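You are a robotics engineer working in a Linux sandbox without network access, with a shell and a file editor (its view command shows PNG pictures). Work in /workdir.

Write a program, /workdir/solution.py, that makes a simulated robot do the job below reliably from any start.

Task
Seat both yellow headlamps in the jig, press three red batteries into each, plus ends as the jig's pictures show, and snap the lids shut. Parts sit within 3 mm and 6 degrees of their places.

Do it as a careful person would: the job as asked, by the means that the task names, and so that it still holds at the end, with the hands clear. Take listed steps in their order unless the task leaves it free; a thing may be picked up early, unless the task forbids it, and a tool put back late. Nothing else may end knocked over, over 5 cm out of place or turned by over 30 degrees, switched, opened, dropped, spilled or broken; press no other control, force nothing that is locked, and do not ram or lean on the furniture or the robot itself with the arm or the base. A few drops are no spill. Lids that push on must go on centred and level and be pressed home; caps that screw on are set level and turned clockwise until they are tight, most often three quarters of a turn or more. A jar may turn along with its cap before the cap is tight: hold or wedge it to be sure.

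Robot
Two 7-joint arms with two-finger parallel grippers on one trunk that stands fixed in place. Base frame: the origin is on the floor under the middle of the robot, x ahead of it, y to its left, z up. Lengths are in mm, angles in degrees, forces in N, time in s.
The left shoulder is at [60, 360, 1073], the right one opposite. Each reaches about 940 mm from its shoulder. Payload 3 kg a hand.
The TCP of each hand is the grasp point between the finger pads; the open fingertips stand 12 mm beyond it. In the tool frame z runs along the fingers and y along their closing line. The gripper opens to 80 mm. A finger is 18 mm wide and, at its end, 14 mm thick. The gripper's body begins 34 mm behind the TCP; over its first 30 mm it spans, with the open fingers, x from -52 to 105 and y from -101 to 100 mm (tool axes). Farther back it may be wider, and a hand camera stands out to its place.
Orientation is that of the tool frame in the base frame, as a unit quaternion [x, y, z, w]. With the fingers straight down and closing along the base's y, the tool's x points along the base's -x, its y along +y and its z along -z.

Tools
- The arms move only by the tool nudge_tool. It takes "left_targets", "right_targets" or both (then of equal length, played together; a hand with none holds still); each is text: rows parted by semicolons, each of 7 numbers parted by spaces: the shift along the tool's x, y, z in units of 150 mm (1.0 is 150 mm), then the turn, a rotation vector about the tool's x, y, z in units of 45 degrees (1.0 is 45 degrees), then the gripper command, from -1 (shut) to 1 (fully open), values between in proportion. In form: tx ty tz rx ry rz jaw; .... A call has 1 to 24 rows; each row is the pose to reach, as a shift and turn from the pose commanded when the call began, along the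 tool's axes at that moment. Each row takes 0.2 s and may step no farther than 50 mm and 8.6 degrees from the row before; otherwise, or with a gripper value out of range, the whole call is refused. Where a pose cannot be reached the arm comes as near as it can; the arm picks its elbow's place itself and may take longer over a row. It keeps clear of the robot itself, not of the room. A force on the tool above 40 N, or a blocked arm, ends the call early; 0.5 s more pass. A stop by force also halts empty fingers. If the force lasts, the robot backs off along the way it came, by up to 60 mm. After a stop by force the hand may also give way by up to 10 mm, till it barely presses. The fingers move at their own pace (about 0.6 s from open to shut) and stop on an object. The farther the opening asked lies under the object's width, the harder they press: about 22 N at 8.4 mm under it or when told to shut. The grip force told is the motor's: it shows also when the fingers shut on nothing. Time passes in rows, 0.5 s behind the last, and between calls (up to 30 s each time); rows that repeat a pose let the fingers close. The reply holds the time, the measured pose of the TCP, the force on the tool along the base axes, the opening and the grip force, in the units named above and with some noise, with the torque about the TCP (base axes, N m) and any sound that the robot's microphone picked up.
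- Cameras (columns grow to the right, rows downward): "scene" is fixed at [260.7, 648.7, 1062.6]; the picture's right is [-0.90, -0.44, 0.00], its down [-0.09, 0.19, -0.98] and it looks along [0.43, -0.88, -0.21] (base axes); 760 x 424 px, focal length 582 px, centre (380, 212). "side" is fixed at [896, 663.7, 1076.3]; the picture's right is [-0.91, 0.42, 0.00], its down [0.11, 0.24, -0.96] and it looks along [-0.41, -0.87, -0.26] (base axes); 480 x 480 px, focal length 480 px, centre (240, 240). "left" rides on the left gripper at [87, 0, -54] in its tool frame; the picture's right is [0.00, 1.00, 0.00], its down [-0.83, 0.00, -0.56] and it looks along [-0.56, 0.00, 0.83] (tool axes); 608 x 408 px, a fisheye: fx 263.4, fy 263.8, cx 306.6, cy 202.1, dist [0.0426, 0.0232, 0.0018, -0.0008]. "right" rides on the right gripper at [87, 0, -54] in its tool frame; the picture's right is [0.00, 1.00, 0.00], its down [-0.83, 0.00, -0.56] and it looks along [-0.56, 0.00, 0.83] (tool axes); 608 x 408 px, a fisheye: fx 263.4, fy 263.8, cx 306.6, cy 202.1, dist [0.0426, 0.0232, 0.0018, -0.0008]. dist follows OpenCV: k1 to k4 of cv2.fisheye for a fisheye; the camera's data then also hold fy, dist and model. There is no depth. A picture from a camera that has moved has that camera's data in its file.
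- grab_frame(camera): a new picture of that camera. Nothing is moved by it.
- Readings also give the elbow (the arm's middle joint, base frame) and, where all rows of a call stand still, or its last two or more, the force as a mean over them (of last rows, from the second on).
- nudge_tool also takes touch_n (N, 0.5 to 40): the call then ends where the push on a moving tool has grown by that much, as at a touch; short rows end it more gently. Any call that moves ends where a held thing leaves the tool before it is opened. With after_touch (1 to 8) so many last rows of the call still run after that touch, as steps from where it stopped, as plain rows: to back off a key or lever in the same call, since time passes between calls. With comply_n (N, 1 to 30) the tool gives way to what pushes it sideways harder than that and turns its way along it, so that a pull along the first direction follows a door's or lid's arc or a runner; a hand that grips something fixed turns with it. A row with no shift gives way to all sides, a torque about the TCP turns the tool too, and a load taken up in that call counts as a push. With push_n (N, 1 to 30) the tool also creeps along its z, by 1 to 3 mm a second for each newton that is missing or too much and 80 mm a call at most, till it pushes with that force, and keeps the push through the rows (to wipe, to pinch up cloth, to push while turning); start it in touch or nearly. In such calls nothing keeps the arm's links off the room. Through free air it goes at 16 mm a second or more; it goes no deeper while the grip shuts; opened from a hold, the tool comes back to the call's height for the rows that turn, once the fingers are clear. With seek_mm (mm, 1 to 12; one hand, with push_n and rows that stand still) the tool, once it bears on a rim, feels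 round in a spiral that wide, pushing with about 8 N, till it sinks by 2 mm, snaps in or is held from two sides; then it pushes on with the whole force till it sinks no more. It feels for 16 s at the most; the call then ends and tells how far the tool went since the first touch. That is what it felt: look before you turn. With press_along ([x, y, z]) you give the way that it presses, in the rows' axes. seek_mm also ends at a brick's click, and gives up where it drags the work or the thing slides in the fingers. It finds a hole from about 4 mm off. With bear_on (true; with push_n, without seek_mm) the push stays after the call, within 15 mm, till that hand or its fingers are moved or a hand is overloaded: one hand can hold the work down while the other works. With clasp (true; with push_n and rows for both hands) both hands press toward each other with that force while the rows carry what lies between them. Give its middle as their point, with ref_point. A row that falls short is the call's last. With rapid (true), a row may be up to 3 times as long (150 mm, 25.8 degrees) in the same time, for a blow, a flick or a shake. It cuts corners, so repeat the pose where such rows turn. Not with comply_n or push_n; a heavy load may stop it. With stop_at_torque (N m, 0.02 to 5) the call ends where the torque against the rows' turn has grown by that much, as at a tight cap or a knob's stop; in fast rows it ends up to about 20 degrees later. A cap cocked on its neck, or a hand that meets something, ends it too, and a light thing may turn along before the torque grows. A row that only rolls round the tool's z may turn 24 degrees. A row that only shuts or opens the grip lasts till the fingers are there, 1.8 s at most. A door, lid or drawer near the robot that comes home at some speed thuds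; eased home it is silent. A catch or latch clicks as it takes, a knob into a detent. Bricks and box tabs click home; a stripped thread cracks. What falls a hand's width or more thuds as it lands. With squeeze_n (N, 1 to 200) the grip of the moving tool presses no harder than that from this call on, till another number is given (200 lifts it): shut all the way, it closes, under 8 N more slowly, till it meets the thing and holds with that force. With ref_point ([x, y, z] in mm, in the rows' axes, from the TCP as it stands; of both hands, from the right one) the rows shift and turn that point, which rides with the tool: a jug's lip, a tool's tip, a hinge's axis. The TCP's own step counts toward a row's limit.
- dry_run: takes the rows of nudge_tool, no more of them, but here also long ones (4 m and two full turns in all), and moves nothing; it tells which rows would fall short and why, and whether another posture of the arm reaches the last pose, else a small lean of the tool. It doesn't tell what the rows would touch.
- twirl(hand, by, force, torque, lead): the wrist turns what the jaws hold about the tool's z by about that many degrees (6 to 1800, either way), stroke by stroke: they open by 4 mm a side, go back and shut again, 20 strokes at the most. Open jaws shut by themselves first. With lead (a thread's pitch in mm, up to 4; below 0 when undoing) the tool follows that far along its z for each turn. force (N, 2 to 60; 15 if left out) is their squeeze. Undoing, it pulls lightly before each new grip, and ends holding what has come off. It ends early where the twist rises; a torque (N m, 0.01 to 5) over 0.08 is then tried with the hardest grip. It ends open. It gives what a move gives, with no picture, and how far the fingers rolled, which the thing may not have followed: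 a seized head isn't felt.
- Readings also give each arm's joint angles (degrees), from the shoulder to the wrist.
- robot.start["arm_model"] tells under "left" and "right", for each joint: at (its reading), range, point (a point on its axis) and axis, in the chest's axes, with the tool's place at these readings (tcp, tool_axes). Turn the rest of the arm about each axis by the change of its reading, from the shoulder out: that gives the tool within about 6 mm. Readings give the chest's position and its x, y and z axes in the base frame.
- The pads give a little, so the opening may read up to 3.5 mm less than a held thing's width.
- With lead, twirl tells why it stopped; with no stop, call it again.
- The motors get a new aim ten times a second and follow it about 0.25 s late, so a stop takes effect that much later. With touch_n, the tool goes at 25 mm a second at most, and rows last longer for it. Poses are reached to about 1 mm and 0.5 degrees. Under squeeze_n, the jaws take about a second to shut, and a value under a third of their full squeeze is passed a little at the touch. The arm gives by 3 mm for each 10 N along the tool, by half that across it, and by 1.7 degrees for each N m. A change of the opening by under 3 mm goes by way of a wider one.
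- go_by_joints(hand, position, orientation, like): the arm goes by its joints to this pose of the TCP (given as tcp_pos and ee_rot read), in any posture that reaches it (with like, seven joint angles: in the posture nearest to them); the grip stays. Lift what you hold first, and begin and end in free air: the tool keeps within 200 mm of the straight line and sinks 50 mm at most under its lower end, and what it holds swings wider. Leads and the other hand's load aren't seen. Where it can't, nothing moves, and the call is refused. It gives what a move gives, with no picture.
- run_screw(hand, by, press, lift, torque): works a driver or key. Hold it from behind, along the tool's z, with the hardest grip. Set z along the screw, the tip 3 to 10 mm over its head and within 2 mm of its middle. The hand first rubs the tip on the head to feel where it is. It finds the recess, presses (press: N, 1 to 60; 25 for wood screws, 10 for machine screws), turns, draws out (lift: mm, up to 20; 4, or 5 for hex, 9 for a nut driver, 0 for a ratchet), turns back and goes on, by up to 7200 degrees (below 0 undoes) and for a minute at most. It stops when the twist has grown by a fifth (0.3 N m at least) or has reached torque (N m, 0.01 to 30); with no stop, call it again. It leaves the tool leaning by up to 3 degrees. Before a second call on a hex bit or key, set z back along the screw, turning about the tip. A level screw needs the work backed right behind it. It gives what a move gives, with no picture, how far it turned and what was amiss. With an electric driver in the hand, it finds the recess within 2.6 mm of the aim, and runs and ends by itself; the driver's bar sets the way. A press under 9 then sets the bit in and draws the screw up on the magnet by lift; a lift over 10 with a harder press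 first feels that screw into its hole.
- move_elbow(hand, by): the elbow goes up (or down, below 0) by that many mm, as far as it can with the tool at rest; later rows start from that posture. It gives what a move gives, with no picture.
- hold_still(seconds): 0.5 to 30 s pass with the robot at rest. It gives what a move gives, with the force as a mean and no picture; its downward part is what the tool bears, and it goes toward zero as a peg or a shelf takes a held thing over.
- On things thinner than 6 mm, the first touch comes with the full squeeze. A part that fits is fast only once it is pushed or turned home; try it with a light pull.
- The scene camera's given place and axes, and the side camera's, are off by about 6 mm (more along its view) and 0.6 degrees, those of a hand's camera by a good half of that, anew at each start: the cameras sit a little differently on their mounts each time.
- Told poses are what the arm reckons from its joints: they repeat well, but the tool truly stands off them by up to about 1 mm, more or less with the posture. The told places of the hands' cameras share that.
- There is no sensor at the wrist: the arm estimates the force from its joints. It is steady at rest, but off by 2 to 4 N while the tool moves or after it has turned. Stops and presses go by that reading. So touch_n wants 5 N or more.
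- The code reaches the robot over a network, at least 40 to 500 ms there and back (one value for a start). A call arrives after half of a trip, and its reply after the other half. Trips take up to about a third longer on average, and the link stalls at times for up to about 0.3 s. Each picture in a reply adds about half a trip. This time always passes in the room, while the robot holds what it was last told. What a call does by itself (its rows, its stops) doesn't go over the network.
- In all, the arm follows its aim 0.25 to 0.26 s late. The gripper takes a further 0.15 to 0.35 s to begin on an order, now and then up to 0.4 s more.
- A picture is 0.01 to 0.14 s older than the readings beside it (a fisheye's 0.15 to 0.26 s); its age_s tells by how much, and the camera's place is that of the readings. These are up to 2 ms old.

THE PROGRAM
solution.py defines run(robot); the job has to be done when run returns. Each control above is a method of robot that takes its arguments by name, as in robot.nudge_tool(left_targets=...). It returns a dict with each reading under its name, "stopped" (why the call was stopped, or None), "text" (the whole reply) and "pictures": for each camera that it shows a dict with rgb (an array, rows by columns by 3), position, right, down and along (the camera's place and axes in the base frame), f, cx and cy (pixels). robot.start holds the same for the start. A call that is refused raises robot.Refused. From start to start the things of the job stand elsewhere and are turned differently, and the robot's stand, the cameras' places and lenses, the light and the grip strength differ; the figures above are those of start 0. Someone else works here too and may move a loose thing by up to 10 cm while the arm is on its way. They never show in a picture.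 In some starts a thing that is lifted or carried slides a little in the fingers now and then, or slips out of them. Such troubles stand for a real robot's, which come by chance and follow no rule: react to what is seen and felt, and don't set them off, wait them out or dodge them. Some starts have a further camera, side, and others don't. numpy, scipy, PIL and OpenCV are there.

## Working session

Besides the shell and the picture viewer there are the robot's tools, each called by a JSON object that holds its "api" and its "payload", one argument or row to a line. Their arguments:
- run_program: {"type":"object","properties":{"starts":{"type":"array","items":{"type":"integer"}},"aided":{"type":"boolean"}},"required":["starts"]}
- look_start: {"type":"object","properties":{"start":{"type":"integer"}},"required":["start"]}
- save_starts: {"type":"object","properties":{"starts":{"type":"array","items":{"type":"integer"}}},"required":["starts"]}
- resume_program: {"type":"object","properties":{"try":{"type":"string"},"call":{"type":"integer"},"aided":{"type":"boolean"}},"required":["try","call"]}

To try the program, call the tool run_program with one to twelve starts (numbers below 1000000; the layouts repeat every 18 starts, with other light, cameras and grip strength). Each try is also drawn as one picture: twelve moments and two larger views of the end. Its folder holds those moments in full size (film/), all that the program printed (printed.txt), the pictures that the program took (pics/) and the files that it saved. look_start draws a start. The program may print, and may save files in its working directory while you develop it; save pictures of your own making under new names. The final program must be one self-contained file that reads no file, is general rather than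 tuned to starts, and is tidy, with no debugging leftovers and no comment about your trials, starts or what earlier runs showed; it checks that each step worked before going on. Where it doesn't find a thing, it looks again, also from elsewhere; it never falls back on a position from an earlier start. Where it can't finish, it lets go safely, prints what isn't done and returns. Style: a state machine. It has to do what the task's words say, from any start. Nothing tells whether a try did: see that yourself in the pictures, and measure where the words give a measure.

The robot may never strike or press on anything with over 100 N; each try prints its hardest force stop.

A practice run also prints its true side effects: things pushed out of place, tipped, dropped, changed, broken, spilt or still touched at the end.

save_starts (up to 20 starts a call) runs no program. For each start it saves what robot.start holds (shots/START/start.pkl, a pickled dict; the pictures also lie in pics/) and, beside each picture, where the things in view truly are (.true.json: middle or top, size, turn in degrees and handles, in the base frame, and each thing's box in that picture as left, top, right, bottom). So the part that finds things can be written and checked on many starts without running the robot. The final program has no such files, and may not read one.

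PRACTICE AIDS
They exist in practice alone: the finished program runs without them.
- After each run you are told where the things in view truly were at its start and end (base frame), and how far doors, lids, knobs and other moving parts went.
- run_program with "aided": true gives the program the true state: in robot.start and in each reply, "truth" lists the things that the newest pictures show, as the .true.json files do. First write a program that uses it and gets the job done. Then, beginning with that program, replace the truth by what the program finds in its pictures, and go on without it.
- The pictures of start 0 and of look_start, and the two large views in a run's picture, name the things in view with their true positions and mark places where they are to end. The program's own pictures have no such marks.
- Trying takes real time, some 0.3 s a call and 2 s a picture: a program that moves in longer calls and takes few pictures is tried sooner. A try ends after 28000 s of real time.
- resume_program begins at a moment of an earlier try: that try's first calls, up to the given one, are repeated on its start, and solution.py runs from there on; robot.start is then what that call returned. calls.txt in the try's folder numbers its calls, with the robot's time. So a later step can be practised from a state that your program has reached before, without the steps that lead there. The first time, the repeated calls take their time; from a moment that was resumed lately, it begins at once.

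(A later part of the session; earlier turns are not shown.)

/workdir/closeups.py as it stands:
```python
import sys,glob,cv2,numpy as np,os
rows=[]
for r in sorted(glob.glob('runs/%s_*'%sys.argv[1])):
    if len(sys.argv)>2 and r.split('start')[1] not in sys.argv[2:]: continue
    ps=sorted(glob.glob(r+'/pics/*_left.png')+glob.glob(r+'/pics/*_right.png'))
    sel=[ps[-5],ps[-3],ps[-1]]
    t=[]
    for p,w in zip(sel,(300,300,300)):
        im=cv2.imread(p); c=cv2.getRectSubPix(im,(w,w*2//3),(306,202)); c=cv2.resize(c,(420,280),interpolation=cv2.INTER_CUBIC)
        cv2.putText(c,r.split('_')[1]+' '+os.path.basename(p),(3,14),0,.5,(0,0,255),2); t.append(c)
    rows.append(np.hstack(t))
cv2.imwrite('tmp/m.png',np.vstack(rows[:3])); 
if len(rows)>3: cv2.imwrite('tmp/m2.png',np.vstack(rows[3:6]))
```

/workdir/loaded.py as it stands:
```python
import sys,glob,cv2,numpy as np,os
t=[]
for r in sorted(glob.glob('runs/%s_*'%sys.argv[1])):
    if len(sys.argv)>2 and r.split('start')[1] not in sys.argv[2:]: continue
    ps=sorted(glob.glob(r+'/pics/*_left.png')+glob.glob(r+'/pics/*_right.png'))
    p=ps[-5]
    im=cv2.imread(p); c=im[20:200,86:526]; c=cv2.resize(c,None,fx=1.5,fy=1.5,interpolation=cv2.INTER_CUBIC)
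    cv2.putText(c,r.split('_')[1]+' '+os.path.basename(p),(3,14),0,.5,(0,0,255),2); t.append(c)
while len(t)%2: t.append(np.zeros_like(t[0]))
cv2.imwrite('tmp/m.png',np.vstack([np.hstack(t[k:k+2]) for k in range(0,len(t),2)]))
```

View /workdir/tmp/m.png

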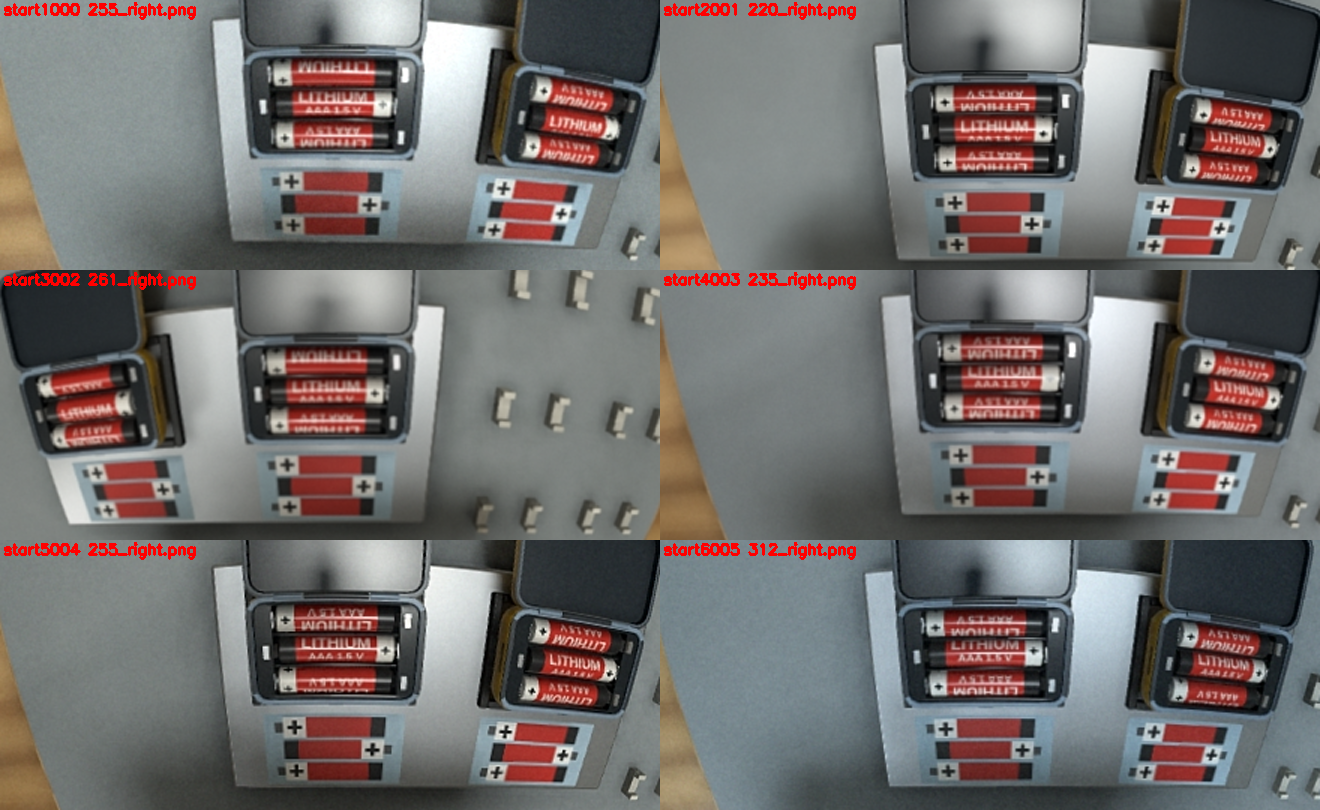

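{"api": "run_program", "payload": {
  "starts": [7021,8012,9005,10014,11006,12015]
}}

```text
start 7021: the program ran to its end; ended at 791 s after 388 calls; force stops 0; side effects: none; picture: runs/027_start7021/film.png
truly, at the start (base frame, mm): winter headlamp middle [571.0, 156.0, 750.0], turned 50.0 degrees; lithium battery middle [799.0, 186.0, 756.0], turned 120.0 degrees; lithium battery middle [818.0, -189.0, 745.0], turned 149.0 degrees; lithium battery middle [817.0, 117.0, 756.0], turned 147.0 degrees; winter headlamp middle [635.0, 379.0, 751.0], turned -22.0 degrees; lithium battery middle [795.0, -140.0, 756.0], turned 138.0 degrees; lithium battery middle [591.0, -144.0, 745.0], turned 125.0 degrees; lithium battery middle [679.0, -187.0, 745.0], turned -141.0 degrees; headlamp button middle [554.0, 170.0, 749.0], slid to -0.0 (shut 0.0, open 2.0); winter headlamp lid middle [619.0, 341.0, 758.0], turned to 180.0 degrees (shut 0.0, open 180.0); winter headlamp lid middle [602.0, 130.0, 757.0], turned to 180.0 degrees (shut 0.0, open 180.0); battery contact spring middle [656.0, 371.0, 757.0], slid to -0.0 (shut 0.0, open 3.0); headlamp button middle [643.0, 399.0, 749.0], slid to -0.0 (shut 0.0, open 2.0); lamp jig middle [718.0, 120.0, 762.0], turned -90.0 degrees; lamp kit board middle [725.0, 100.0, 751.0], turned -90.0 degrees
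truly, at the end (base frame, mm): winter headlamp middle [725.0, 169.0, 777.0], turned 92.0 degrees; lithium battery middle [713.0, 169.0, 782.0], turned 92.0 degrees; lithium battery middle [716.0, 69.0, 782.0], turned 92.0 degrees; lithium battery middle [728.0, 68.0, 782.0], turned -88.0 degrees; winter headlamp middle [728.0, 68.0, 777.0], turned 92.0 degrees; lithium battery middle [737.0, 170.0, 782.0], turned 92.0 degrees; lithium battery middle [725.0, 168.0, 782.0], turned -88.0 degrees; lithium battery middle [740.0, 70.0, 782.0], turned 92.0 degrees; headlamp button middle [704.0, 168.0, 776.0], slid to -0.0 (shut 0.0, open 2.0); winter headlamp lid middle [724.0, 169.0, 792.0], turned to -0.0 degrees (shut 0.0, open 180.0); door middle [100.0, -572.0, 999.0], turned to 0.0 degrees (shut 0.0, open 100.0); lamp jig middle [709.0, 119.0, 762.0], turned -88.0 degrees
truly, parts that move: headlamp button slides from 0 (shut) to 2 (open) mm: -0 at the start, -0 to -0 on the way, -0 at the end; winter headlamp lid turns from 0 (shut) to 180 (open) degrees: 180 at the start, 180 to 180 on the way, 180 at the end; winter headlamp lid turns from 0 (shut) to 180 (open) degrees: 180 at the start, 180 to 180 on the way, 180 at the end; battery contact spring slides from 0 (shut) to 3 (open) mm: -0 at the start, -0 to 1.6 on the way, 1.4 at the end; door turns from 0 (shut) to 100 (open) degrees: 0 at the start, 0 to 0 on the way, 0 at the end; winter headlamp lid turns from 0 (shut) to 180 (open) degrees: 180 at the start, -0 to 180 on the way, -0 at the end; winter headlamp lid turns from 0 (shut) to 180 (open) degrees: 180 at the start, 180 to 180 on the way, 180 at the end; winter headlamp lid turns from 0 (shut) to 180 (open) degrees: 180 at the start, 180 to 180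 on the way, 180 at the end
A battery is moved to a handier spot.
A battery is moved to a handier spot.
A headlamp is seated.
Setback in SEAT_LAMP: the headlamp does not sit in its pocket
Setback in SEAT_LAMP: the headlamp does not sit in its pocket
A lamp is no longer where it was seen.
A lamp is no longer where it was seen.
Setback in SEAT_LAMP: the lamp stops 6 mm too high
Setback in SEAT_LAMP: the lamp stops 6 mm too high
A lamp is moved to a handier spot.
Setback in SEAT_LAMP: the lamp stops 6 mm too high
Setback in SEAT_LAMP: the headlamp does not sit in its pocket
A headlamp is seated.
A battery is pressed in.
A battery is no longer where it was seen.
Setback in GRASP: the fingers met something on their way to the battery
A battery is pressed in.
A battery is pressed in.
A battery is pressed in.
A battery is pressed in.
A battery is pressed in.
A lid is snapped shut.
A lid is snapped shut.
Both headlamps are loaded and shut.

start 8012: the program ran to its end; ended at 623 s after 327 calls; force stops 0; side effects: none; picture: runs/027_start8012/film.png
truly, at the start (base frame, mm): winter headlamp middle [804.0, 209.0, 759.0], turned 142.0 degrees; lithium battery middle [756.0, -260.0, 756.0], turned -105.0 degrees; lithium battery middle [914.0, -275.0, 745.0], turned -92.0 degrees; lithium battery middle [624.0, -29.0, 745.0], turned -95.0 degrees; winter headlamp middle [682.0, 224.0, 756.0], turned 164.0 degrees; lithium battery middle [652.0, -155.0, 745.0], turned -105.0 degrees; lithium battery middle [857.0, -1.0, 756.0], turned -93.0 degrees; lithium battery middle [799.0, -323.0, 745.0], turned 143.0 degrees; headlamp button middle [676.0, 204.0, 761.0], slid to -0.0 (shut 0.0, open 2.0); battery contact spring middle [701.0, 208.0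, 766.0], slid to -0.0 (shut 0.0, open 3.0); battery contact spring middle [708.0, 230.0, 758.0], slid to -0.0 (shut 0.0, open 3.0); winter headlamp lid middle [694.0, 263.0, 750.0], turned to 179.7 degrees (shut 0.0, open 180.0); lamp jig middle [768.0, -30.0, 762.0], turned -90.0 degrees; lamp kit board middle [775.0, -50.0, 751.0], turned -90.0 degrees; headlamp button middle [791.0, 193.0, 762.0], slid to -0.0 (shut 0.0, open 2.0)
truly, at the end (base frame, mm): winter headlamp middle [786.0, 19.0, 777.0], turned 90.0 degrees; lithium battery middle [773.0, -80.0, 782.0], turned 90.0 degrees; lithium battery middle [774.0, 20.0, 782.0], turned 90.0 degrees; lithium battery middle [785.0, -81.0, 782.0], turned -90.0 degrees; winter headlamp middle [786.0, -80.0, 777.0], turned 90.0 degrees; lithium battery middle [797.0, -80.0, 782.0], turned 90.0 degrees; lithium battery middle [786.0, 19.0, 782.0], turned -90.0 degrees
truly, parts that move: headlamp button slides from 0 (shut) to 2 (open) mm: -0 at the start, -0 to -0 on the way, -0 at the end; battery contact spring slides from 0 (shut) to 3 (open) mm: -0 at the start, -0 to 1.6 on the way, 1.4 at the end; winter headlamp lid turns from 0 (shut) to 180 (open) degrees: 179.7 at the start, -0 to 180 on the way, 31.7 at the end; winter headlamp lid turns from 0 (shut) to 180 (open) degrees: 180 at the start, 180 to 180 on the way, 180 at the end; winter headlamp lid turns from 0 (shut) to 180 (open) degrees: 179.7 at the start, 179.6 to 179.7 on the way, 179.6 at the end; winter headlamp lid turns from 0 (shut) to 180 (open) degrees: 180 at the start, 180 to 180 on the way, 180 at the end; winter headlamp lid turns from 0 (shut) to 180 (open) degrees: 180 at the start, 180 to 180 on the way, 180 at the end; winter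 headlamp lid turns from 0 (shut) to 180 (open) degrees: 180 at the start, 180 to 180 on the way, 180 at the end
A battery is moved to a handier spot.
A headlamp is seated.
A headlamp is seated.
Setback in INSPECT: the headlamp is not seen in its pocket
A battery is pressed in.
A battery is moved to a handier spot.
A battery is pressed in.
A battery is pressed in.
A battery is pressed in.
Drawing a battery clear of its neighbours.
Drawing a battery clear of its neighbours.
A battery is pressed in.
A battery is moved to a handier spot.
A battery is pressed in.
A lid is snapped shut.
A lid is snapped shut.
Both headlamps are loaded and shut.

start 9005: the program ran to its end; ended at 644 s after 274 calls; force stops 0; side effects: none; picture: runs/027_start9005/film.png
truly, at the start (base frame, mm): winter headlamp middle [653.0, 227.0, 761.0], turned 116.0 degrees; lithium battery middle [580.0, 50.0, 745.0], turned 147.0 degrees; lithium battery middle [823.0, -212.0, 756.0], turned -98.0 degrees; lithium battery middle [702.0, -262.0, 745.0], turned 5.0 degrees; winter headlamp middle [792.0, 260.0, 758.0], turned 13.0 degrees; lithium battery middle [644.0, -272.0, 745.0], turned 1.0 degrees; lithium battery middle [621.0, -94.0, 756.0], turned 23.0 degrees; lithium battery middle [818.0, -19.0, 756.0], turned -166.0 degrees; headlamp button middle [634.0, 218.0, 760.0], slid to -0.0 (shut 0.0, open 2.0); winter headlamp lid middle [690.0, 245.0, 768.0], turned to 180.0 degrees (shut 0.0, open 180.0); winter headlamp lid middle [802.0, 225.0, 779.0], turned to 180.0 degrees (shut 0.0, open 180.0); headlamp button middle [786.0, 278.0, 749.0], slid to -0.0 (shut 0.0, open 2.0); lamp jig middle [718.0, 20.0, 762.0], turned -90.0 degrees; lamp kit board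 middle [725.0, 0.0, 751.0], turned -90.0 degrees
truly, at the end (base frame, mm): winter headlamp middle [736.0, -31.0, 777.0], turned 90.0 degrees; lithium battery middle [736.0, 69.0, 782.0], turned -90.0 degrees; lithium battery middle [748.0, -30.0, 782.0], turned 90.0 degrees; lithium battery middle [724.0, 70.0, 782.0], turned 90.0 degrees; winter headlamp middle [736.0, 69.0, 777.0], turned 90.0 degrees; lithium battery middle [747.0, 70.0, 782.0], turned 90.0 degrees; lithium battery middle [735.0, -32.0, 782.0], turned -90.0 degrees; lithium battery middle [724.0, -30.0, 782.0], turned 90.0 degrees
truly, parts that move: headlamp button slides from 0 (shut) to 2 (open) mm: -0 at the start, -0 to -0 on the way, -0 at the end; winter headlamp lid turns from 0 (shut) to 180 (open) degrees: 180 at the start, 180 to 180 on the way, 180 at the end; winter headlamp lid turns from 0 (shut) to 180 (open) degrees: 180 at the start, 180 to 180 on the way, 180 at the end; battery contact spring slides from 0 (shut) to 3 (open) mm: -0 at the start, -0 to 1.6 on the way, 1.4 at the end; winter headlamp lid turns from 0 (shut) to 180 (open) degrees: 180 at the start, -0 to 180 on the way, -0 at the end; winter headlamp lid turns from 0 (shut) to 180 (open) degrees: 180 at the start, 180 to 180 on the way, 180 at the end; winter headlamp lid turns from 0 (shut) to 180 (open) degrees: 180 at the start, 180 to 180 on the way, 180 at the end; winter headlamp lid turns from 0 (shut) to 180 (open) degrees: 180 at the start, 180 to 180 on the way, 180 at the end
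A battery is moved to a handier spot.
A lamp is no longer where it was seen.
A headlamp is seated.
A headlamp is seated.
A battery is pressed in.
A battery is pressed in.
A battery is pressed in.
A battery is pressed in.
Drawing a battery clear of its neighbours.
A battery is pressed in.
A battery is pressed in.
A lid is snapped shut.
A lid is snapped shut.
Both headlamps are loaded and shut.

start 10014: the program ran to its end; ended at 503 s after 270 calls; force stops 0; side effects: none; picture: runs/027_start10014/film.png
truly, at the start (base frame, mm): winter headlamp middle [777.0, 277.0, 750.0], turned -169.0 degrees; lithium battery middle [586.0, 161.0, 745.0], turned -147.0 degrees; lithium battery middle [591.0, -82.0, 745.0], turned 75.0 degrees; lithium battery middle [819.0, -126.0, 756.0], turned -105.0 degrees; winter headlamp middle [646.0, 286.0, 751.0], turned -119.0 degrees; lithium battery middle [746.0, -297.0, 745.0], turned 158.0 degrees; lithium battery middle [821.0, -262.0, 745.0], turned 9.0 degrees; lithium battery middle [739.0, -230.0, 756.0], turned -103.0 degrees; battery contact spring middle [667.0, 300.0, 757.0], slid to -0.0 (shut 0.0, open 3.0); battery contact spring middle [646.0, 312.0, 757.0], slid to -0.0 (shut 0.0, open 3.0); winter headlamp lid middle [610.0, 306.0, 757.0], turned to 180.0 degrees (shut 0.0, open 180.0); headlamp button middle [664.0, 275.0, 750.0], slid to -0.0 (shut 0.0, open 2.0); winter headlamp lid middle [769.0, 317.0, 757.0], turned to 180.0 degrees (shut 0.0, open 180.0); headlamp button middle [781.0, 256.0, 749.0], slid to -0.0 (shut 0.0, open 2.0); lamp kit board middle [725.0, 0.0, 751.0], turned -90.0 degrees; lamp jig middle [717.0, 20.0, 762.0], turned -90.0 degrees
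truly, at the end (base frame, mm): winter headlamp middle [736.0, 70.0, 777.0], turned 90.0 degrees; lithium battery middle [735.0, -30.0, 782.0], turned -90.0 degrees; lithium battery middle [748.0, -29.0, 782.0], turned 90.0 degrees; lithium battery middle [724.0, -29.0, 782.0], turned 90.0 degrees; winter headlamp middle [736.0, -29.0, 777.0], turned 90.0 degrees; lithium battery middle [747.0, 71.0, 782.0], turned 90.0 degrees; lithium battery middle [724.0, 71.0, 782.0], turned 90.0 degrees; lithium battery middle [736.0, 69.0, 782.0], turned -90.0 degrees
truly, parts that move: battery contact spring slides from 0 (shut) to 3 (open) mm: -0 at the start, -0 to 1.6 on the way, 1.4 at the end; winter headlamp lid turns from 0 (shut) to 180 (open) degrees: 180 at the start, 180 to 180 on the way, 180 at the end; headlamp button slides from 0 (shut) to 2 (open) mm: -0 at the start, -0 to -0 on the way, -0 at the end; winter headlamp lid turns from 0 (shut) to 180 (open) degrees: 180 at the start, 180 to 180 on the way, 180 at the end; winter headlamp lid turns from 0 (shut) to 180 (open) degrees: 180 at the start, -0 to 180 on the way, -0 at the end; winter headlamp lid turns from 0 (shut) to 180 (open) degrees: 180 at the start, 180 to 180 on the way, 180 at the end; winter headlamp lid turns from 0 (shut) to 180 (open) degrees: 180 at the start, 180 to 180 on the way, 180 at the end; winter headlamp lid turns from 0 (shut) to 180 (open) degrees: 180 at the start, 180 to 180 on the way, 180 at the end
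A battery is moved to a handier spot.
A headlamp is seated.
A headlamp is seated.
A battery is moved to a handier spot.
A battery is pressed in.
A battery is pressed in.
A battery is pressed in.
A battery is pressed in.
A battery is pressed in.
A battery is pressed in.
A lid is snapped shut.
A lid is snapped shut.
Both headlamps are loaded and shut.

start 11006: the program ran to its end; ended at 611 s after 280 calls; force stops 0; side effects: none; picture: runs/027_start11006/film.png
truly, at the start (base frame, mm): winter headlamp middle [654.0, 170.0, 761.0], turned 46.0 degrees; lithium battery middle [560.0, -68.0, 745.0], turned 76.0 degrees; lithium battery middle [584.0, 1.0, 745.0], turned -92.0 degrees; lithium battery middle [604.0, -64.0, 751.0], turned 163.0 degrees; winter headlamp middle [791.0, 193.0, 761.0], turned 24.0 degrees; lithium battery middle [588.0, -115.0, 745.0], turned 20.0 degrees; lithium battery middle [825.0, -296.0, 756.0], turned -179.0 degrees; lithium battery middle [590.0, -178.0, 745.0], turned 72.0 degrees; headlamp button middle [639.0, 185.0, 760.0], slid to -0.0 (shut 0.0, open 2.0); winter headlamp lid middle [684.0, 141.0, 768.0], turned to 180.0 degrees (shut 0.0, open 180.0); headlamp button middle [782.0, 212.0, 760.0], slid to -0.0 (shut 0.0, open 2.0); winter headlamp lid middle [808.0, 155.0, 768.0], turned to 180.0 degrees (shut 0.0, open 180.0); lamp jig middle [718.0, -30.0, 762.0], turned -90.0 degrees; lamp kit board middle [725.0, -50.0, 751.0], turned -90.0 degrees
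truly, at the end (base frame, mm): winter headlamp middle [734.0, 19.0, 777.0], turned 90.0 degrees; lithium battery middle [747.0, 20.0, 782.0], turned 90.0 degrees; lithium battery middle [722.0, 20.0, 782.0], turned 90.0 degrees; lithium battery middle [734.0, 19.0, 782.0], turned -90.0 degrees; winter headlamp middle [734.0, -79.0, 777.0], turned 90.0 degrees; lithium battery middle [734.0, -80.0, 782.0], turned -90.0 degrees; lithium battery middle [722.0, -79.0, 782.0], turned 90.0 degrees; lithium battery middle [746.0, -79.0, 782.0], turned 90.0 degrees
truly, parts that move: headlamp button slides from 0 (shut) to 2 (open) mm: -0 at the start, -0 to -0 on the way, -0 at the end; winter headlamp lid turns from 0 (shut) to 180 (open) degrees: 180 at the start, 180 to 180 on the way, 180 at the end; winter headlamp lid turns from 0 (shut) to 180 (open) degrees: 180 at the start, 180 to 180 on the way, 180 at the end; battery contact spring slides from 0 (shut) to 3 (open) mm: -0 at the start, -0 to 1.6 on the way, 1.4 at the end; winter headlamp lid turns from 0 (shut) to 180 (open) degrees: 180 at the start, 36.6 to 180 on the way, 36.6 at the end; winter headlamp lid turns from 0 (shut) to 180 (open) degrees: 180 at the start, 180 to 180 on the way, 180 at the end; winter headlamp lid turns from 0 (shut) to 180 (open) degrees: 180 at the start, 180 to 180 on the way, 180 at the end; winter headlamp lid turns from 0 (shut) to 180 (open) degrees: 180 at the start, 180 to 180 on the way, 180 at the end
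A headlamp is seated.
A headlamp is seated.
A battery is moved to a handier spot.
A battery is pressed in.
A battery is pressed in.
A battery is pressed in.
A battery is moved to a handier spot.
A battery is pressed in.
A battery is pressed in.
A battery is pressed in.
A lid is snapped shut.
A lid is snapped shut.
Both headlamps are loaded and shut.

start 12015: the program ran to its end; ended at 662 s after 262 calls; force stops 0; side effects: none; picture: runs/027_start12015/film.png
truly, at the start (base frame, mm): winter headlamp middle [668.0, 274.0, 750.0], turned 63.0 degrees; lithium battery middle [665.0, 77.0, 745.0], turned 48.0 degrees; lithium battery middle [786.0, -158.0, 756.0], turned -32.0 degrees; lithium battery middle [668.0, -176.0, 745.0], turned -67.0 degrees; winter headlamp middle [816.0, 253.0, 761.0], turned 27.0 degrees; lithium battery middle [763.0, -82.0, 756.0], turned 16.0 degrees; lithium battery middle [732.0, -50.0, 756.0], turned 6.0 degrees; lithium battery middle [667.0, -40.0, 745.0], turned 58.0 degrees; headlamp button middle [649.0, 284.0, 749.0], slid to -0.0 (shut 0.0, open 2.0); battery contact spring middle [678.0, 295.0, 757.0], slid to -0.0 (shut 0.0, open 3.0); winter headlamp lid middle [704.0, 255.0, 757.0], turned to 180.0 degrees (shut 0.0, open 180.0); headlamp button middle [806.0, 272.0, 760.0], slid to -0.0 (shut 0.0, open 2.0); winter headlamp lid middle [835.0, 216.0, 768.0], turned to 180.0 degrees (shut 0.0, open 180.0); lamp jig middle [818.0, 70.0, 762.0], turned -90.0 degrees; lamp kit board middle [825.0, 50.0, 751.0], turned -90.0 degrees
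truly, at the end (base frame, mm): winter headlamp middle [836.0, 19.0, 777.0], turned 90.0 degrees; lithium battery middle [824.0, 119.0, 782.0], turned 90.0 degrees; lithium battery middle [825.0, 19.0, 782.0], turned 90.0 degrees; lithium battery middle [849.0, 19.0, 782.0], turned 90.0 degrees; winter headlamp middle [836.0, 118.0, 777.0], turned 90.0 degrees; lithium battery middle [836.0, 118.0, 782.0], turned -90.0 degrees; lithium battery middle [848.0, 119.0, 782.0], turned 90.0 degrees; lithium battery middle [836.0, 18.0, 782.0], turned -90.0 degrees; door middle [200.0, -622.0, 999.0], turned to 0.0 degrees (shut 0.0, open 100.0)
truly, parts that move: headlamp button slides from 0 (shut) to 2 (open) mm: -0 at the start, -0 to -0 on the way, -0 at the end; battery contact spring slides from 0 (shut) to 3 (open) mm: -0 at the start, -0 to 1.6 on the way, 1.4 at the end; winter headlamp lid turns from 0 (shut) to 180 (open) degrees: 180 at the start, 180 to 180 on the way, 180 at the end; winter headlamp lid turns from 0 (shut) to 180 (open) degrees: 180 at the start, 180 to 180 on the way, 180 at the end; door turns from 0 (shut) to 100 (open) degrees: 0 at the start, 0 to 0 on the way, 0 at the end; winter headlamp lid turns from 0 (shut) to 180 (open) degrees: 180 at the start, 32.9 to 180 on the way, 33.3 at the end; winter headlamp lid turns from 0 (shut) to 180 (open) degrees: 180 at the start, 180 to 180 on the way, 180 at the end; winter headlamp lid turns from 0 (shut) to 180 (open) degrees: 180 at the start, 180 to 180 on the way, 180 at the end
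A headlamp is seated.
A headlamp is seated.
A battery is pressed in.
A battery is pressed in.
A battery is pressed in.
A battery is pressed in.
A battery is moved to a handier spot.
A battery is pressed in.
A battery is pressed in.
A lid is snapped shut.
A lid is snapped shut.
Both headlamps are loaded and shut.
```

```bash
cd /workdir && python loaded.py 027 && cp tmp/m.png tmp/m3.png && python closeups.py 027 && sed -n 1,200p runs/027_start7021/calls.txt | cut -c1-150 | head -190
```

```text
1 0.1 s grab_frame
2 0.3 s grab_frame
3 2.7 s go_by_joints
4 5.4 s nudge_tool
5 5.4 s grab_frame
6 7.5 s nudge_tool
7 9.0 s go_by_joints
8 12.4 s nudge_tool
9 12.5 s grab_frame
10 22.7 s nudge_tool
11 22.8 s grab_frame
12 24.3 s nudge_tool
13 24.4 s grab_frame
14 29.9 s nudge_tool
15 29.9 s grab_frame
16 33.1 s nudge_tool
17 35.0 s go_by_joints
18 38.4 s nudge_tool
19 38.4 s grab_frame
20 43.4 s nudge_tool
21 48.2 s nudge_tool
22 49.1 s nudge_tool
23 49.2 s grab_frame
24 52.6 s nudge_tool
25 52.7 s grab_frame
26 57.1 s nudge_tool
27 57.1 s grab_frame
28 58.5 s nudge_tool
29 60.1 s nudge_tool
30 61.7 s nudge_tool
31 63.2 s nudge_tool
32 68.0 s nudge_tool
33 72.0 s nudge_tool
34 72.0 s grab_frame
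35 73.5 s nudge_tool
36 75.9 s nudge_tool
37 77.5 s nudge_tool
38 79.2 s nudge_tool
39 82.2 s nudge_tool
40 82.3 s grab_frame
41 86.9 s nudge_tool
42 87.0 s grab_frame
43 88.4 s nudge_tool
44 89.7 s nudge_tool
45 91.8 s nudge_tool
46 93.4 s nudge_tool
47 97.5 s nudge_tool
48 97.6 s grab_frame
49 99.1 s nudge_tool
50 101.2 s nudge_tool
51 102.8 s nudge_tool
52 104.5 s nudge_tool
53 108.9 s nudge_tool
54 109.0 s grab_frame
55 112.9 s nudge_tool
56 113.0 s grab_frame
57 114.4 s nudge_tool
58 116.0 s nudge_tool
59 118.5 s nudge_tool
60 120.0 s nudge_tool
61 124.8 s nudge_tool
62 129.6 s nudge_tool
63 130.4 s nudge_tool
64 130.5 s grab_frame
65 132.1 s nudge_tool
66 134.7 s nudge_tool
67 136.4 s nudge_tool
68 138.2 s nudge_tool
69 139.6 s nudge_tool
70 139.7 s grab_frame
71 145.1 s nudge_tool
72 145.1 s grab_frame
73 149.3 s nudge_tool
74 149.3 s grab_frame
75 150.8 s nudge_tool
76 152.1 s nudge_tool
77 153.7 s nudge_tool
78 155.2 s nudge_tool
79 157.4 s nudge_tool
80 157.5 s grab_frame
81 159.1 s nudge_tool
82 161.1 s nudge_tool
83 178.3 s nudge_tool
84 180.3 s nudge_tool
85 182.0 s nudge_tool
86 183.7 s nudge_tool
87 183.7 s grab_frame
88 186.6 s nudge_tool
89 186.7 s grab_frame
90 188.9 s nudge_tool
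91 189.0 s grab_frame
92 194.3 s nudge_tool
93 194.4 s grab_frame
94 195.8 s nudge_tool
95 197.1 s nudge_tool
96 198.7 s nudge_tool
97 200.3 s nudge_tool
98 201.4 s nudge_tool
99 201.5 s grab_frame
100 203.1 s nudge_tool
101 205.0 s nudge_tool
102 222.1 s nudge_tool
103 224.1 s nudge_tool
104 225.9 s nudge_tool
105 227.5 s nudge_tool
106 227.6 s grab_frame
107 229.6 s nudge_tool
108 229.7 s grab_frame
109 231.8 s nudge_tool
110 231.8 s grab_frame
111 239.6 s nudge_tool
112 239.7 s grab_frame
113 244.0 s nudge_tool
114 244.0 s grab_frame
115 248.6 s nudge_tool
116 248.7 s grab_frame
117 250.0 s nudge_tool
118 251.6 s nudge_tool
119 253.2 s nudge_tool
120 254.7 s nudge_tool
121 255.9 s nudge_tool
122 256.0 s grab_frame
123 257.6 s nudge_tool
124 259.4 s nudge_tool
125 276.6 s nudge_tool
126 278.2 s nudge_tool
127 279.3 s nudge_tool
128 279.4 s grab_frame
129 281.0 s nudge_tool
130 282.9 s nudge_tool
131 300.1 s nudge_tool
132 301.6 s nudge_tool
133 303.5 s nudge_tool
134 303.6 s grab_frame
135 305.0 s nudge_tool
136 307.1 s nudge_tool
137 308.6 s nudge_tool
138 310.4 s nudge_tool
139 313.9 s nudge_tool
140 313.9 s grab_frame
141 316.1 s nudge_tool
142 316.1 s grab_frame
143 322.9 s nudge_tool
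144 323.0 s grab_frame
145 324.4 s nudge_tool
146 325.9 s nudge_tool
147 327.5 s nudge_tool
148 329.1 s nudge_tool
149 331.9 s nudge_tool
150 331.9 s grab_frame
151 333.5 s nudge_tool
152 335.3 s nudge_tool
153 352.5 s nudge_tool
154 354.0 s nudge_tool
155 355.2 s nudge_tool
156 355.3 s grab_frame
157 356.9 s nudge_tool
158 358.6 s nudge_tool
159 367.1 s nudge_tool
160 368.6 s nudge_tool
161 370.4 s nudge_tool
162 372.0 s nudge_tool
163 372.1 s grab_frame
164 374.1 s nudge_tool
165 374.2 s grab_frame
166 376.4 s nudge_tool
167 376.5 s grab_frame
168 380.3 s nudge_tool
169 380.4 s grab_frame
170 381.8 s nudge_tool
171 383.2 s nudge_tool
172 384.7 s nudge_tool
173 386.3 s nudge_tool
174 387.4 s nudge_tool
175 387.5 s grab_frame
176 389.1 s nudge_tool
177 391.1 s nudge_tool
178 392.7 s nudge_tool
179 394.5 s nudge_tool
180 396.1 s nudge_tool
181 396.2 s grab_frame
182 400.7 s nudge_tool
183 400.8 s grab_frame
184 403.0 s nudge_tool
185 403.1 s grab_frame
186 404.5 s nudge_tool
187 406.0 s nudge_tool
188 407.6 s nudge_tool
189 409.2 s nudge_tool
190 413.5 s nudge_tool
```

View /workdir/tmp/m3.png

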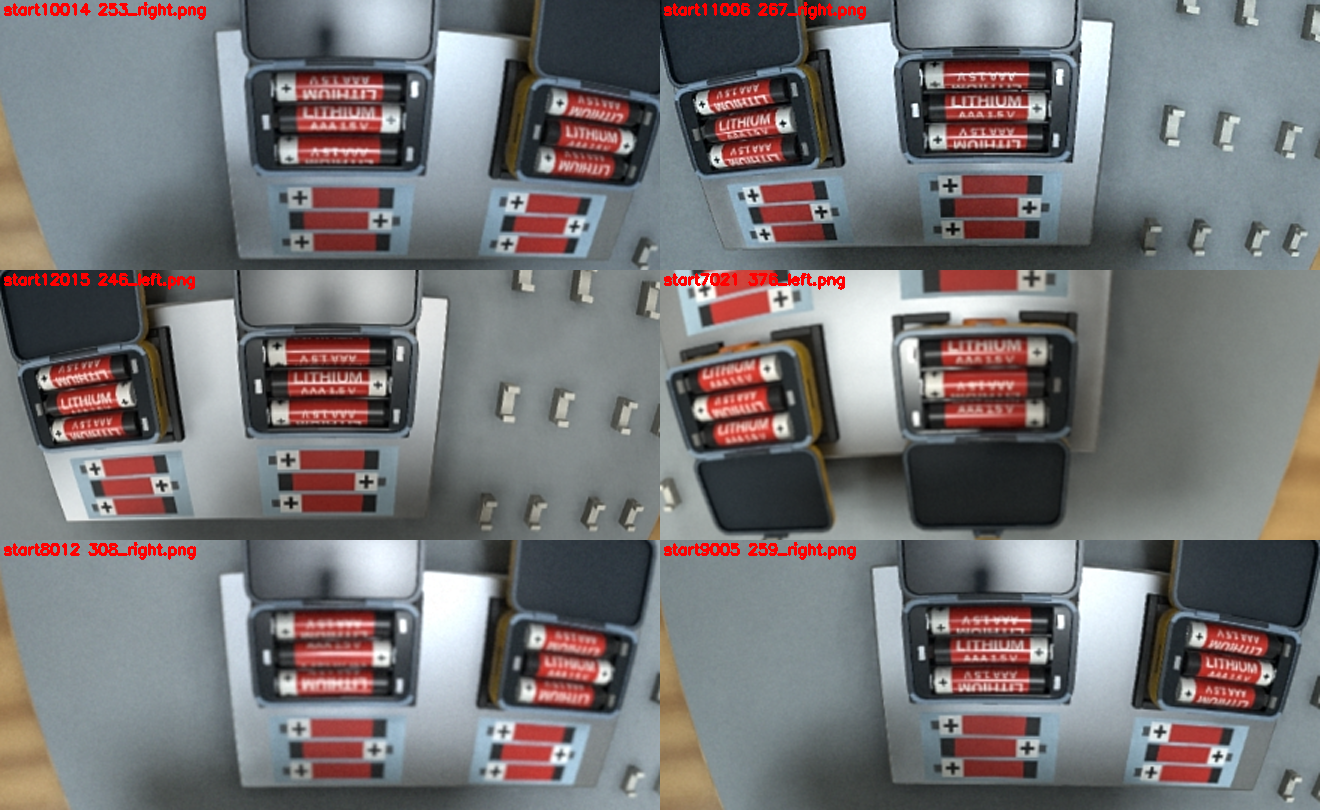

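View /workdir/runs/027_start7021/film.png

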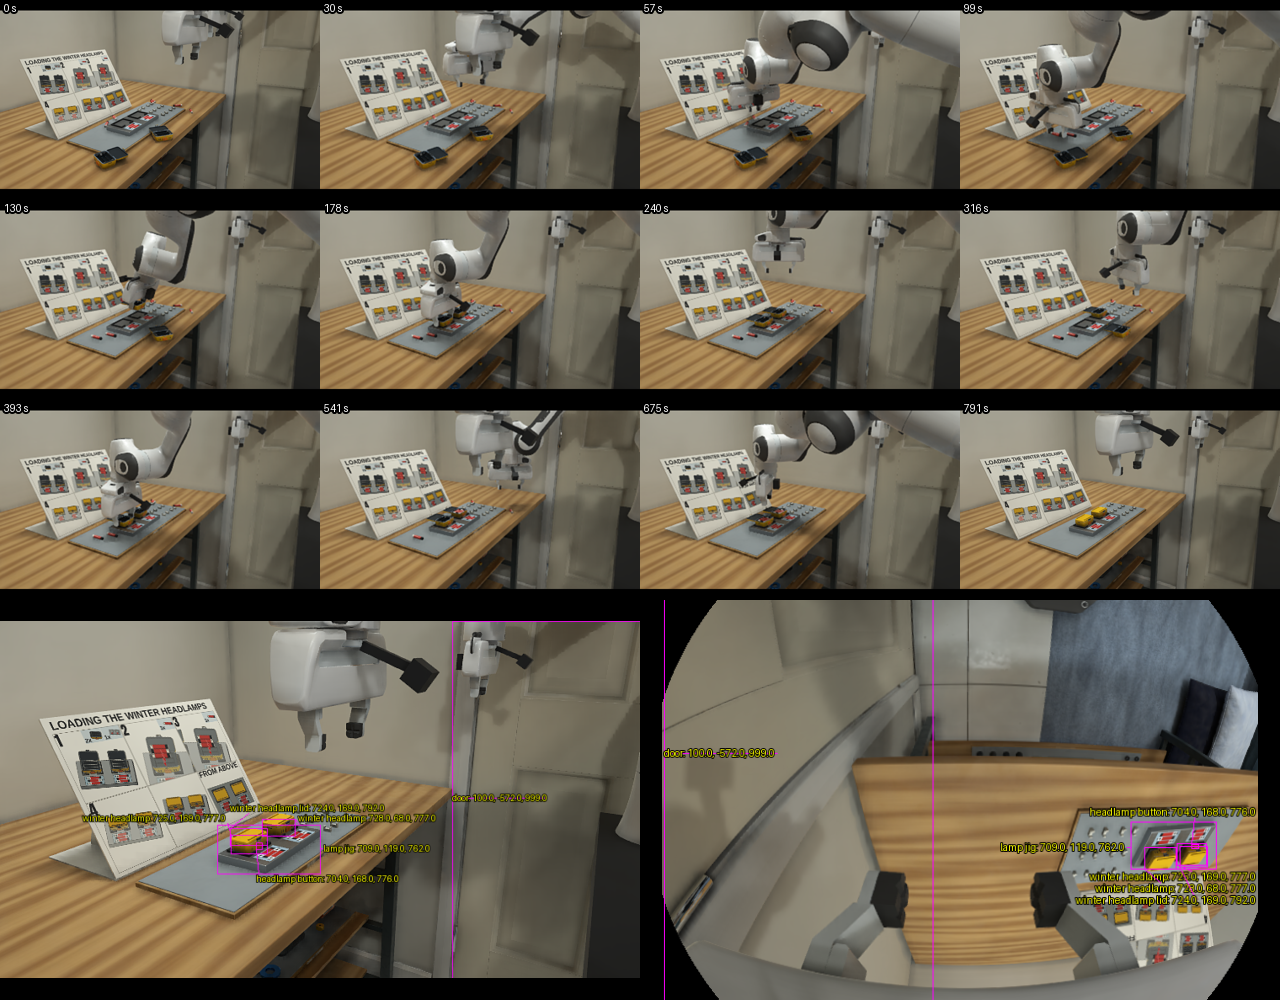

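```bash
cd /workdir && python - <<'E'
import cv2,numpy as np,glob,os
t=[]
for n in (64,70,74,80,87,89,93,99,106,122,150,175):
    p=glob.glob('runs/027_start7021/pics/%03d_*.png'%n)[0]
    im=cv2.imread(p); c=cv2.resize(im[20:340,84:524],None,fx=1,fy=1); cv2.putText(c,os.path.basename(p),(3,14),0,.5,(0,0,255),2); t.append(c)
cv2.imwrite('tmp/m4.png',np.vstack([np.hstack(t[k:k+3]) for k in range(0,12,3)]))
E
cat src/d_arm.py
```

```text
# ---------------------------------------------------------------------------- arms

REST_JOINTS = [0, -25, 0, 145, 0, 60, 0]


class Setback(Exception):
    """A step did not come out as intended."""


class Stall(Setback):
    """An arm did not get through a move."""


class Blocked(Setback):
    """No free way leads to a pose."""


class Arm:
    """One arm with its gripper and hand camera.  Every move starts from the measured pose."""

    def __init__(self, robot, name):
        self.robot, self.name = robot, name
        model = robot.start["arm_model"][name]
        chest = Pose(robot.start["chest position"], np.array(robot.start["chest axes"], float).T)
        roll_sense = -np.sign(np.dot(model["axis"][6], model["tool_axes"][2]))
        self.reach = Reach(chest @ model["point"][0], np.sort(roll_sense * np.array(model["range"][6])))
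        self.read(robot.start)
        self.jaw = self.width
        self.mount_error = np.zeros(3)
        self.load = []                      # boxes of the held thing, in the tool frame

    def read(self, reply):
        self.reply = reply
        self.tool = Pose(reply[f"{self.name}_tcp_pos"], Rotation.from_quat(reply[f"{self.name}_ee_rot"]).as_matrix())
        self.width = reply[f"{self.name}_gripper_width"]
        self.force = np.array(reply[f"{self.name}_ft_force"], float)

    def play(self, poses, jaw=None, **options):
        """Run through poses, one row each; tells why the robot stopped, or None."""
        self.jaw = self.jaw if jaw is None else jaw
        while poses:
            here, rows = self.tool.inverse(), []
            for pose in poses[:21]:
                step = here @ pose
                row = np.r_[step.p / 150, turn_vector(step.R) / 45, np.clip(self.jaw / 40 - 1, -1, 1)]
                rows.append(" ".join(f"{value:.5f}" for value in row))
            goal, poses = poses[len(rows) - 1], poses[len(rows):]
            self.read(self.robot.nudge_tool(**{f"{self.name}_targets": "; ".join(rows)}, **options))
            if self.reply["stopped"]:
                return self.reply["stopped"]
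            short = norm(goal.p - self.tool.p) > 3 or norm(turn_vector(goal.R.T @ self.tool.R)) > 2
            if short and "out of reach" in self.reply["text"]:
                raise Stall(f"the {self.name} arm fell short of its goal")
        return None

    def move(self, corners, jaw=None, step=45.0):
        """Go through free air by way of some corner poses, with a short rest at each."""
        poses = []
        for start, goal in zip([self.tool] + corners, corners):
            poses += self.reach.line(start, goal, step) + [goal]
        stopped = self.play(poses + corners[-1:], jaw)
        if stopped:
            raise Stall(f"the {self.name} arm was stopped on its way")

    def feel(self, goal, force=7.0, step=4.0):
        """Go slowly to a pose; tells whether a touch ended the move."""
        return bool(self.play(self.reach.line(self.tool, goal, step), touch_n=force))

    def fold(self):
        """Go to the rest pose by the joints, which brings the elbow back over the shoulder."""
        rest = self.reach.rest
        self.read(self.robot.go_by_joints(hand=self.name, position=rest.p.tolist(), like=REST_JOINTS,
                                          orientation=Rotation.from_matrix(rest.R).as_quat().tolist()))
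        if self.reply["stopped"]:
            raise Stall(f"the {self.name} arm was stopped on its way to rest")

    def seek(self):
        """Bear down lightly and feel about until the load sinks in."""
        self.play([self.tool] * 3, push_n=8, seek_mm=6, press_along=(-self.tool.R[2]).tolist())

    def set_jaw(self, opening, **options):
        self.play([self.tool] * 3, opening, **options)

    def rise(self, height, direction=Z, step=12.0):
        self.move([self.tool.shifted(height * direction)], step=step)

    def body(self, opening=None):
        """Boxes of the hand and its load, for the jaws as they are and as they will be."""
        widths = (self.width, self.width if opening is None else opening)
        return np.vstack([hand_boxes(max(widths), min(widths)), *self.load])

    def picture(self):
        return self.robot.grab_frame(camera=self.name)["pictures"][self.name]

    def view(self, picture=None):
        return View(picture or self.picture(), self.tool.p, self.mount_error, finger_boxes(self.width))

    def holds(self, width):
        """Whether the jaws have stopped on something this wide; the pads give a little."""
        return width - 3.5 < self.width < width + 1.5

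    def calibrate(self, picture):
        """Find the camera's true place from a picture of the open fingers; tells whether that worked."""
        error, support = measure_mount(picture, self.tool.p, self.width)
        if support > 0.6:
            self.mount_error = error
        return support > 0.6Traceback (most recent call last):
  File "<stdin>", line 4, in <module>
IndexError: list index out of range
```

View /workdir/tmp/m4.png

```text
The path /workdir/tmp/m4.png does not exist. Please provide a valid path.
```

```bash
cd /workdir && ls runs/027_start7021/pics/*.png | xargs -n1 basename | tr '\n' ' '; ls runs/027_start7021/pics | wc -l;  ls runs/027_start8012/pics/*.png | xargs -n1 basename | tr '\n' ' '
```

```text
000_left.png 000_right.png 000_scene.png 000_side.png 001_left.png 002_right.png 006_left.png 011_right.png 014_right.png 016_right.png 019_right.png 024_left.png 030_left.png 032_left.png 035_left.png 044_left.png 051_left.png 054_left.png 061_left.png 069_left.png 072_left.png 082_left.png 089_left.png 092_left.png 094_left.png 101_left.png 109_left.png 111_left.png 114_left.png 116_left.png 123_left.png 131_left.png 133_left.png 135_left.png 138_left.png 140_left.png 142_left.png 149_left.png 156_left.png 163_left.png 169_left.png 172_left.png 174_left.png 180_left.png 188_left.png 196_left.png 198_left.png 200_left.png 202_left.png 208_left.png 215_left.png 217_left.png 219_left.png 226_left.png 232_left.png 238_left.png 240_left.png 245_right.png 247_right.png 252_right.png 254_right.png 261_right.png 267_right.png 274_right.png 276_right.png 278_right.png 286_right.png 292_right.png 298_right.png 302_right.png 306_left.png 312_left.png 319_left.png 325_left.png 327_left.png 329_left.png 337_left.png 343_left.png 349_left.png 353_right.png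 355_right.png 362_right.png 370_left.png 376_left.png 399_left.png 405_left.png 426_left.png 432_left.png 176
000_left.png 000_right.png 000_scene.png 000_side.png 001_left.png 002_right.png 006_left.png 011_right.png 014_right.png 016_right.png 019_right.png 024_right.png 027_right.png 034_left.png 043_left.png 050_left.png 053_left.png 060_left.png 067_left.png 070_left.png 072_left.png 080_left.png 088_left.png 093_right.png 096_right.png 103_right.png 110_right.png 112_right.png 114_right.png 121_right.png 123_right.png 126_right.png 128_right.png 135_right.png 142_right.png 144_right.png 152_right.png 158_right.png 165_right.png 169_right.png 171_right.png 179_right.png 185_right.png 192_right.png 197_left.png 199_left.png 206_left.png 212_left.png 219_left.png 224_right.png 226_right.png 234_right.png 237_right.png 246_right.png 248_right.png 256_right.png 262_right.png 269_right.png 271_right.png 273_right.png 280_right.png 286_right.png 288_right.png 295_right.png 301_right.png 308_right.png 332_left.png 339_left.png 364_right.png 370_right.png 
```

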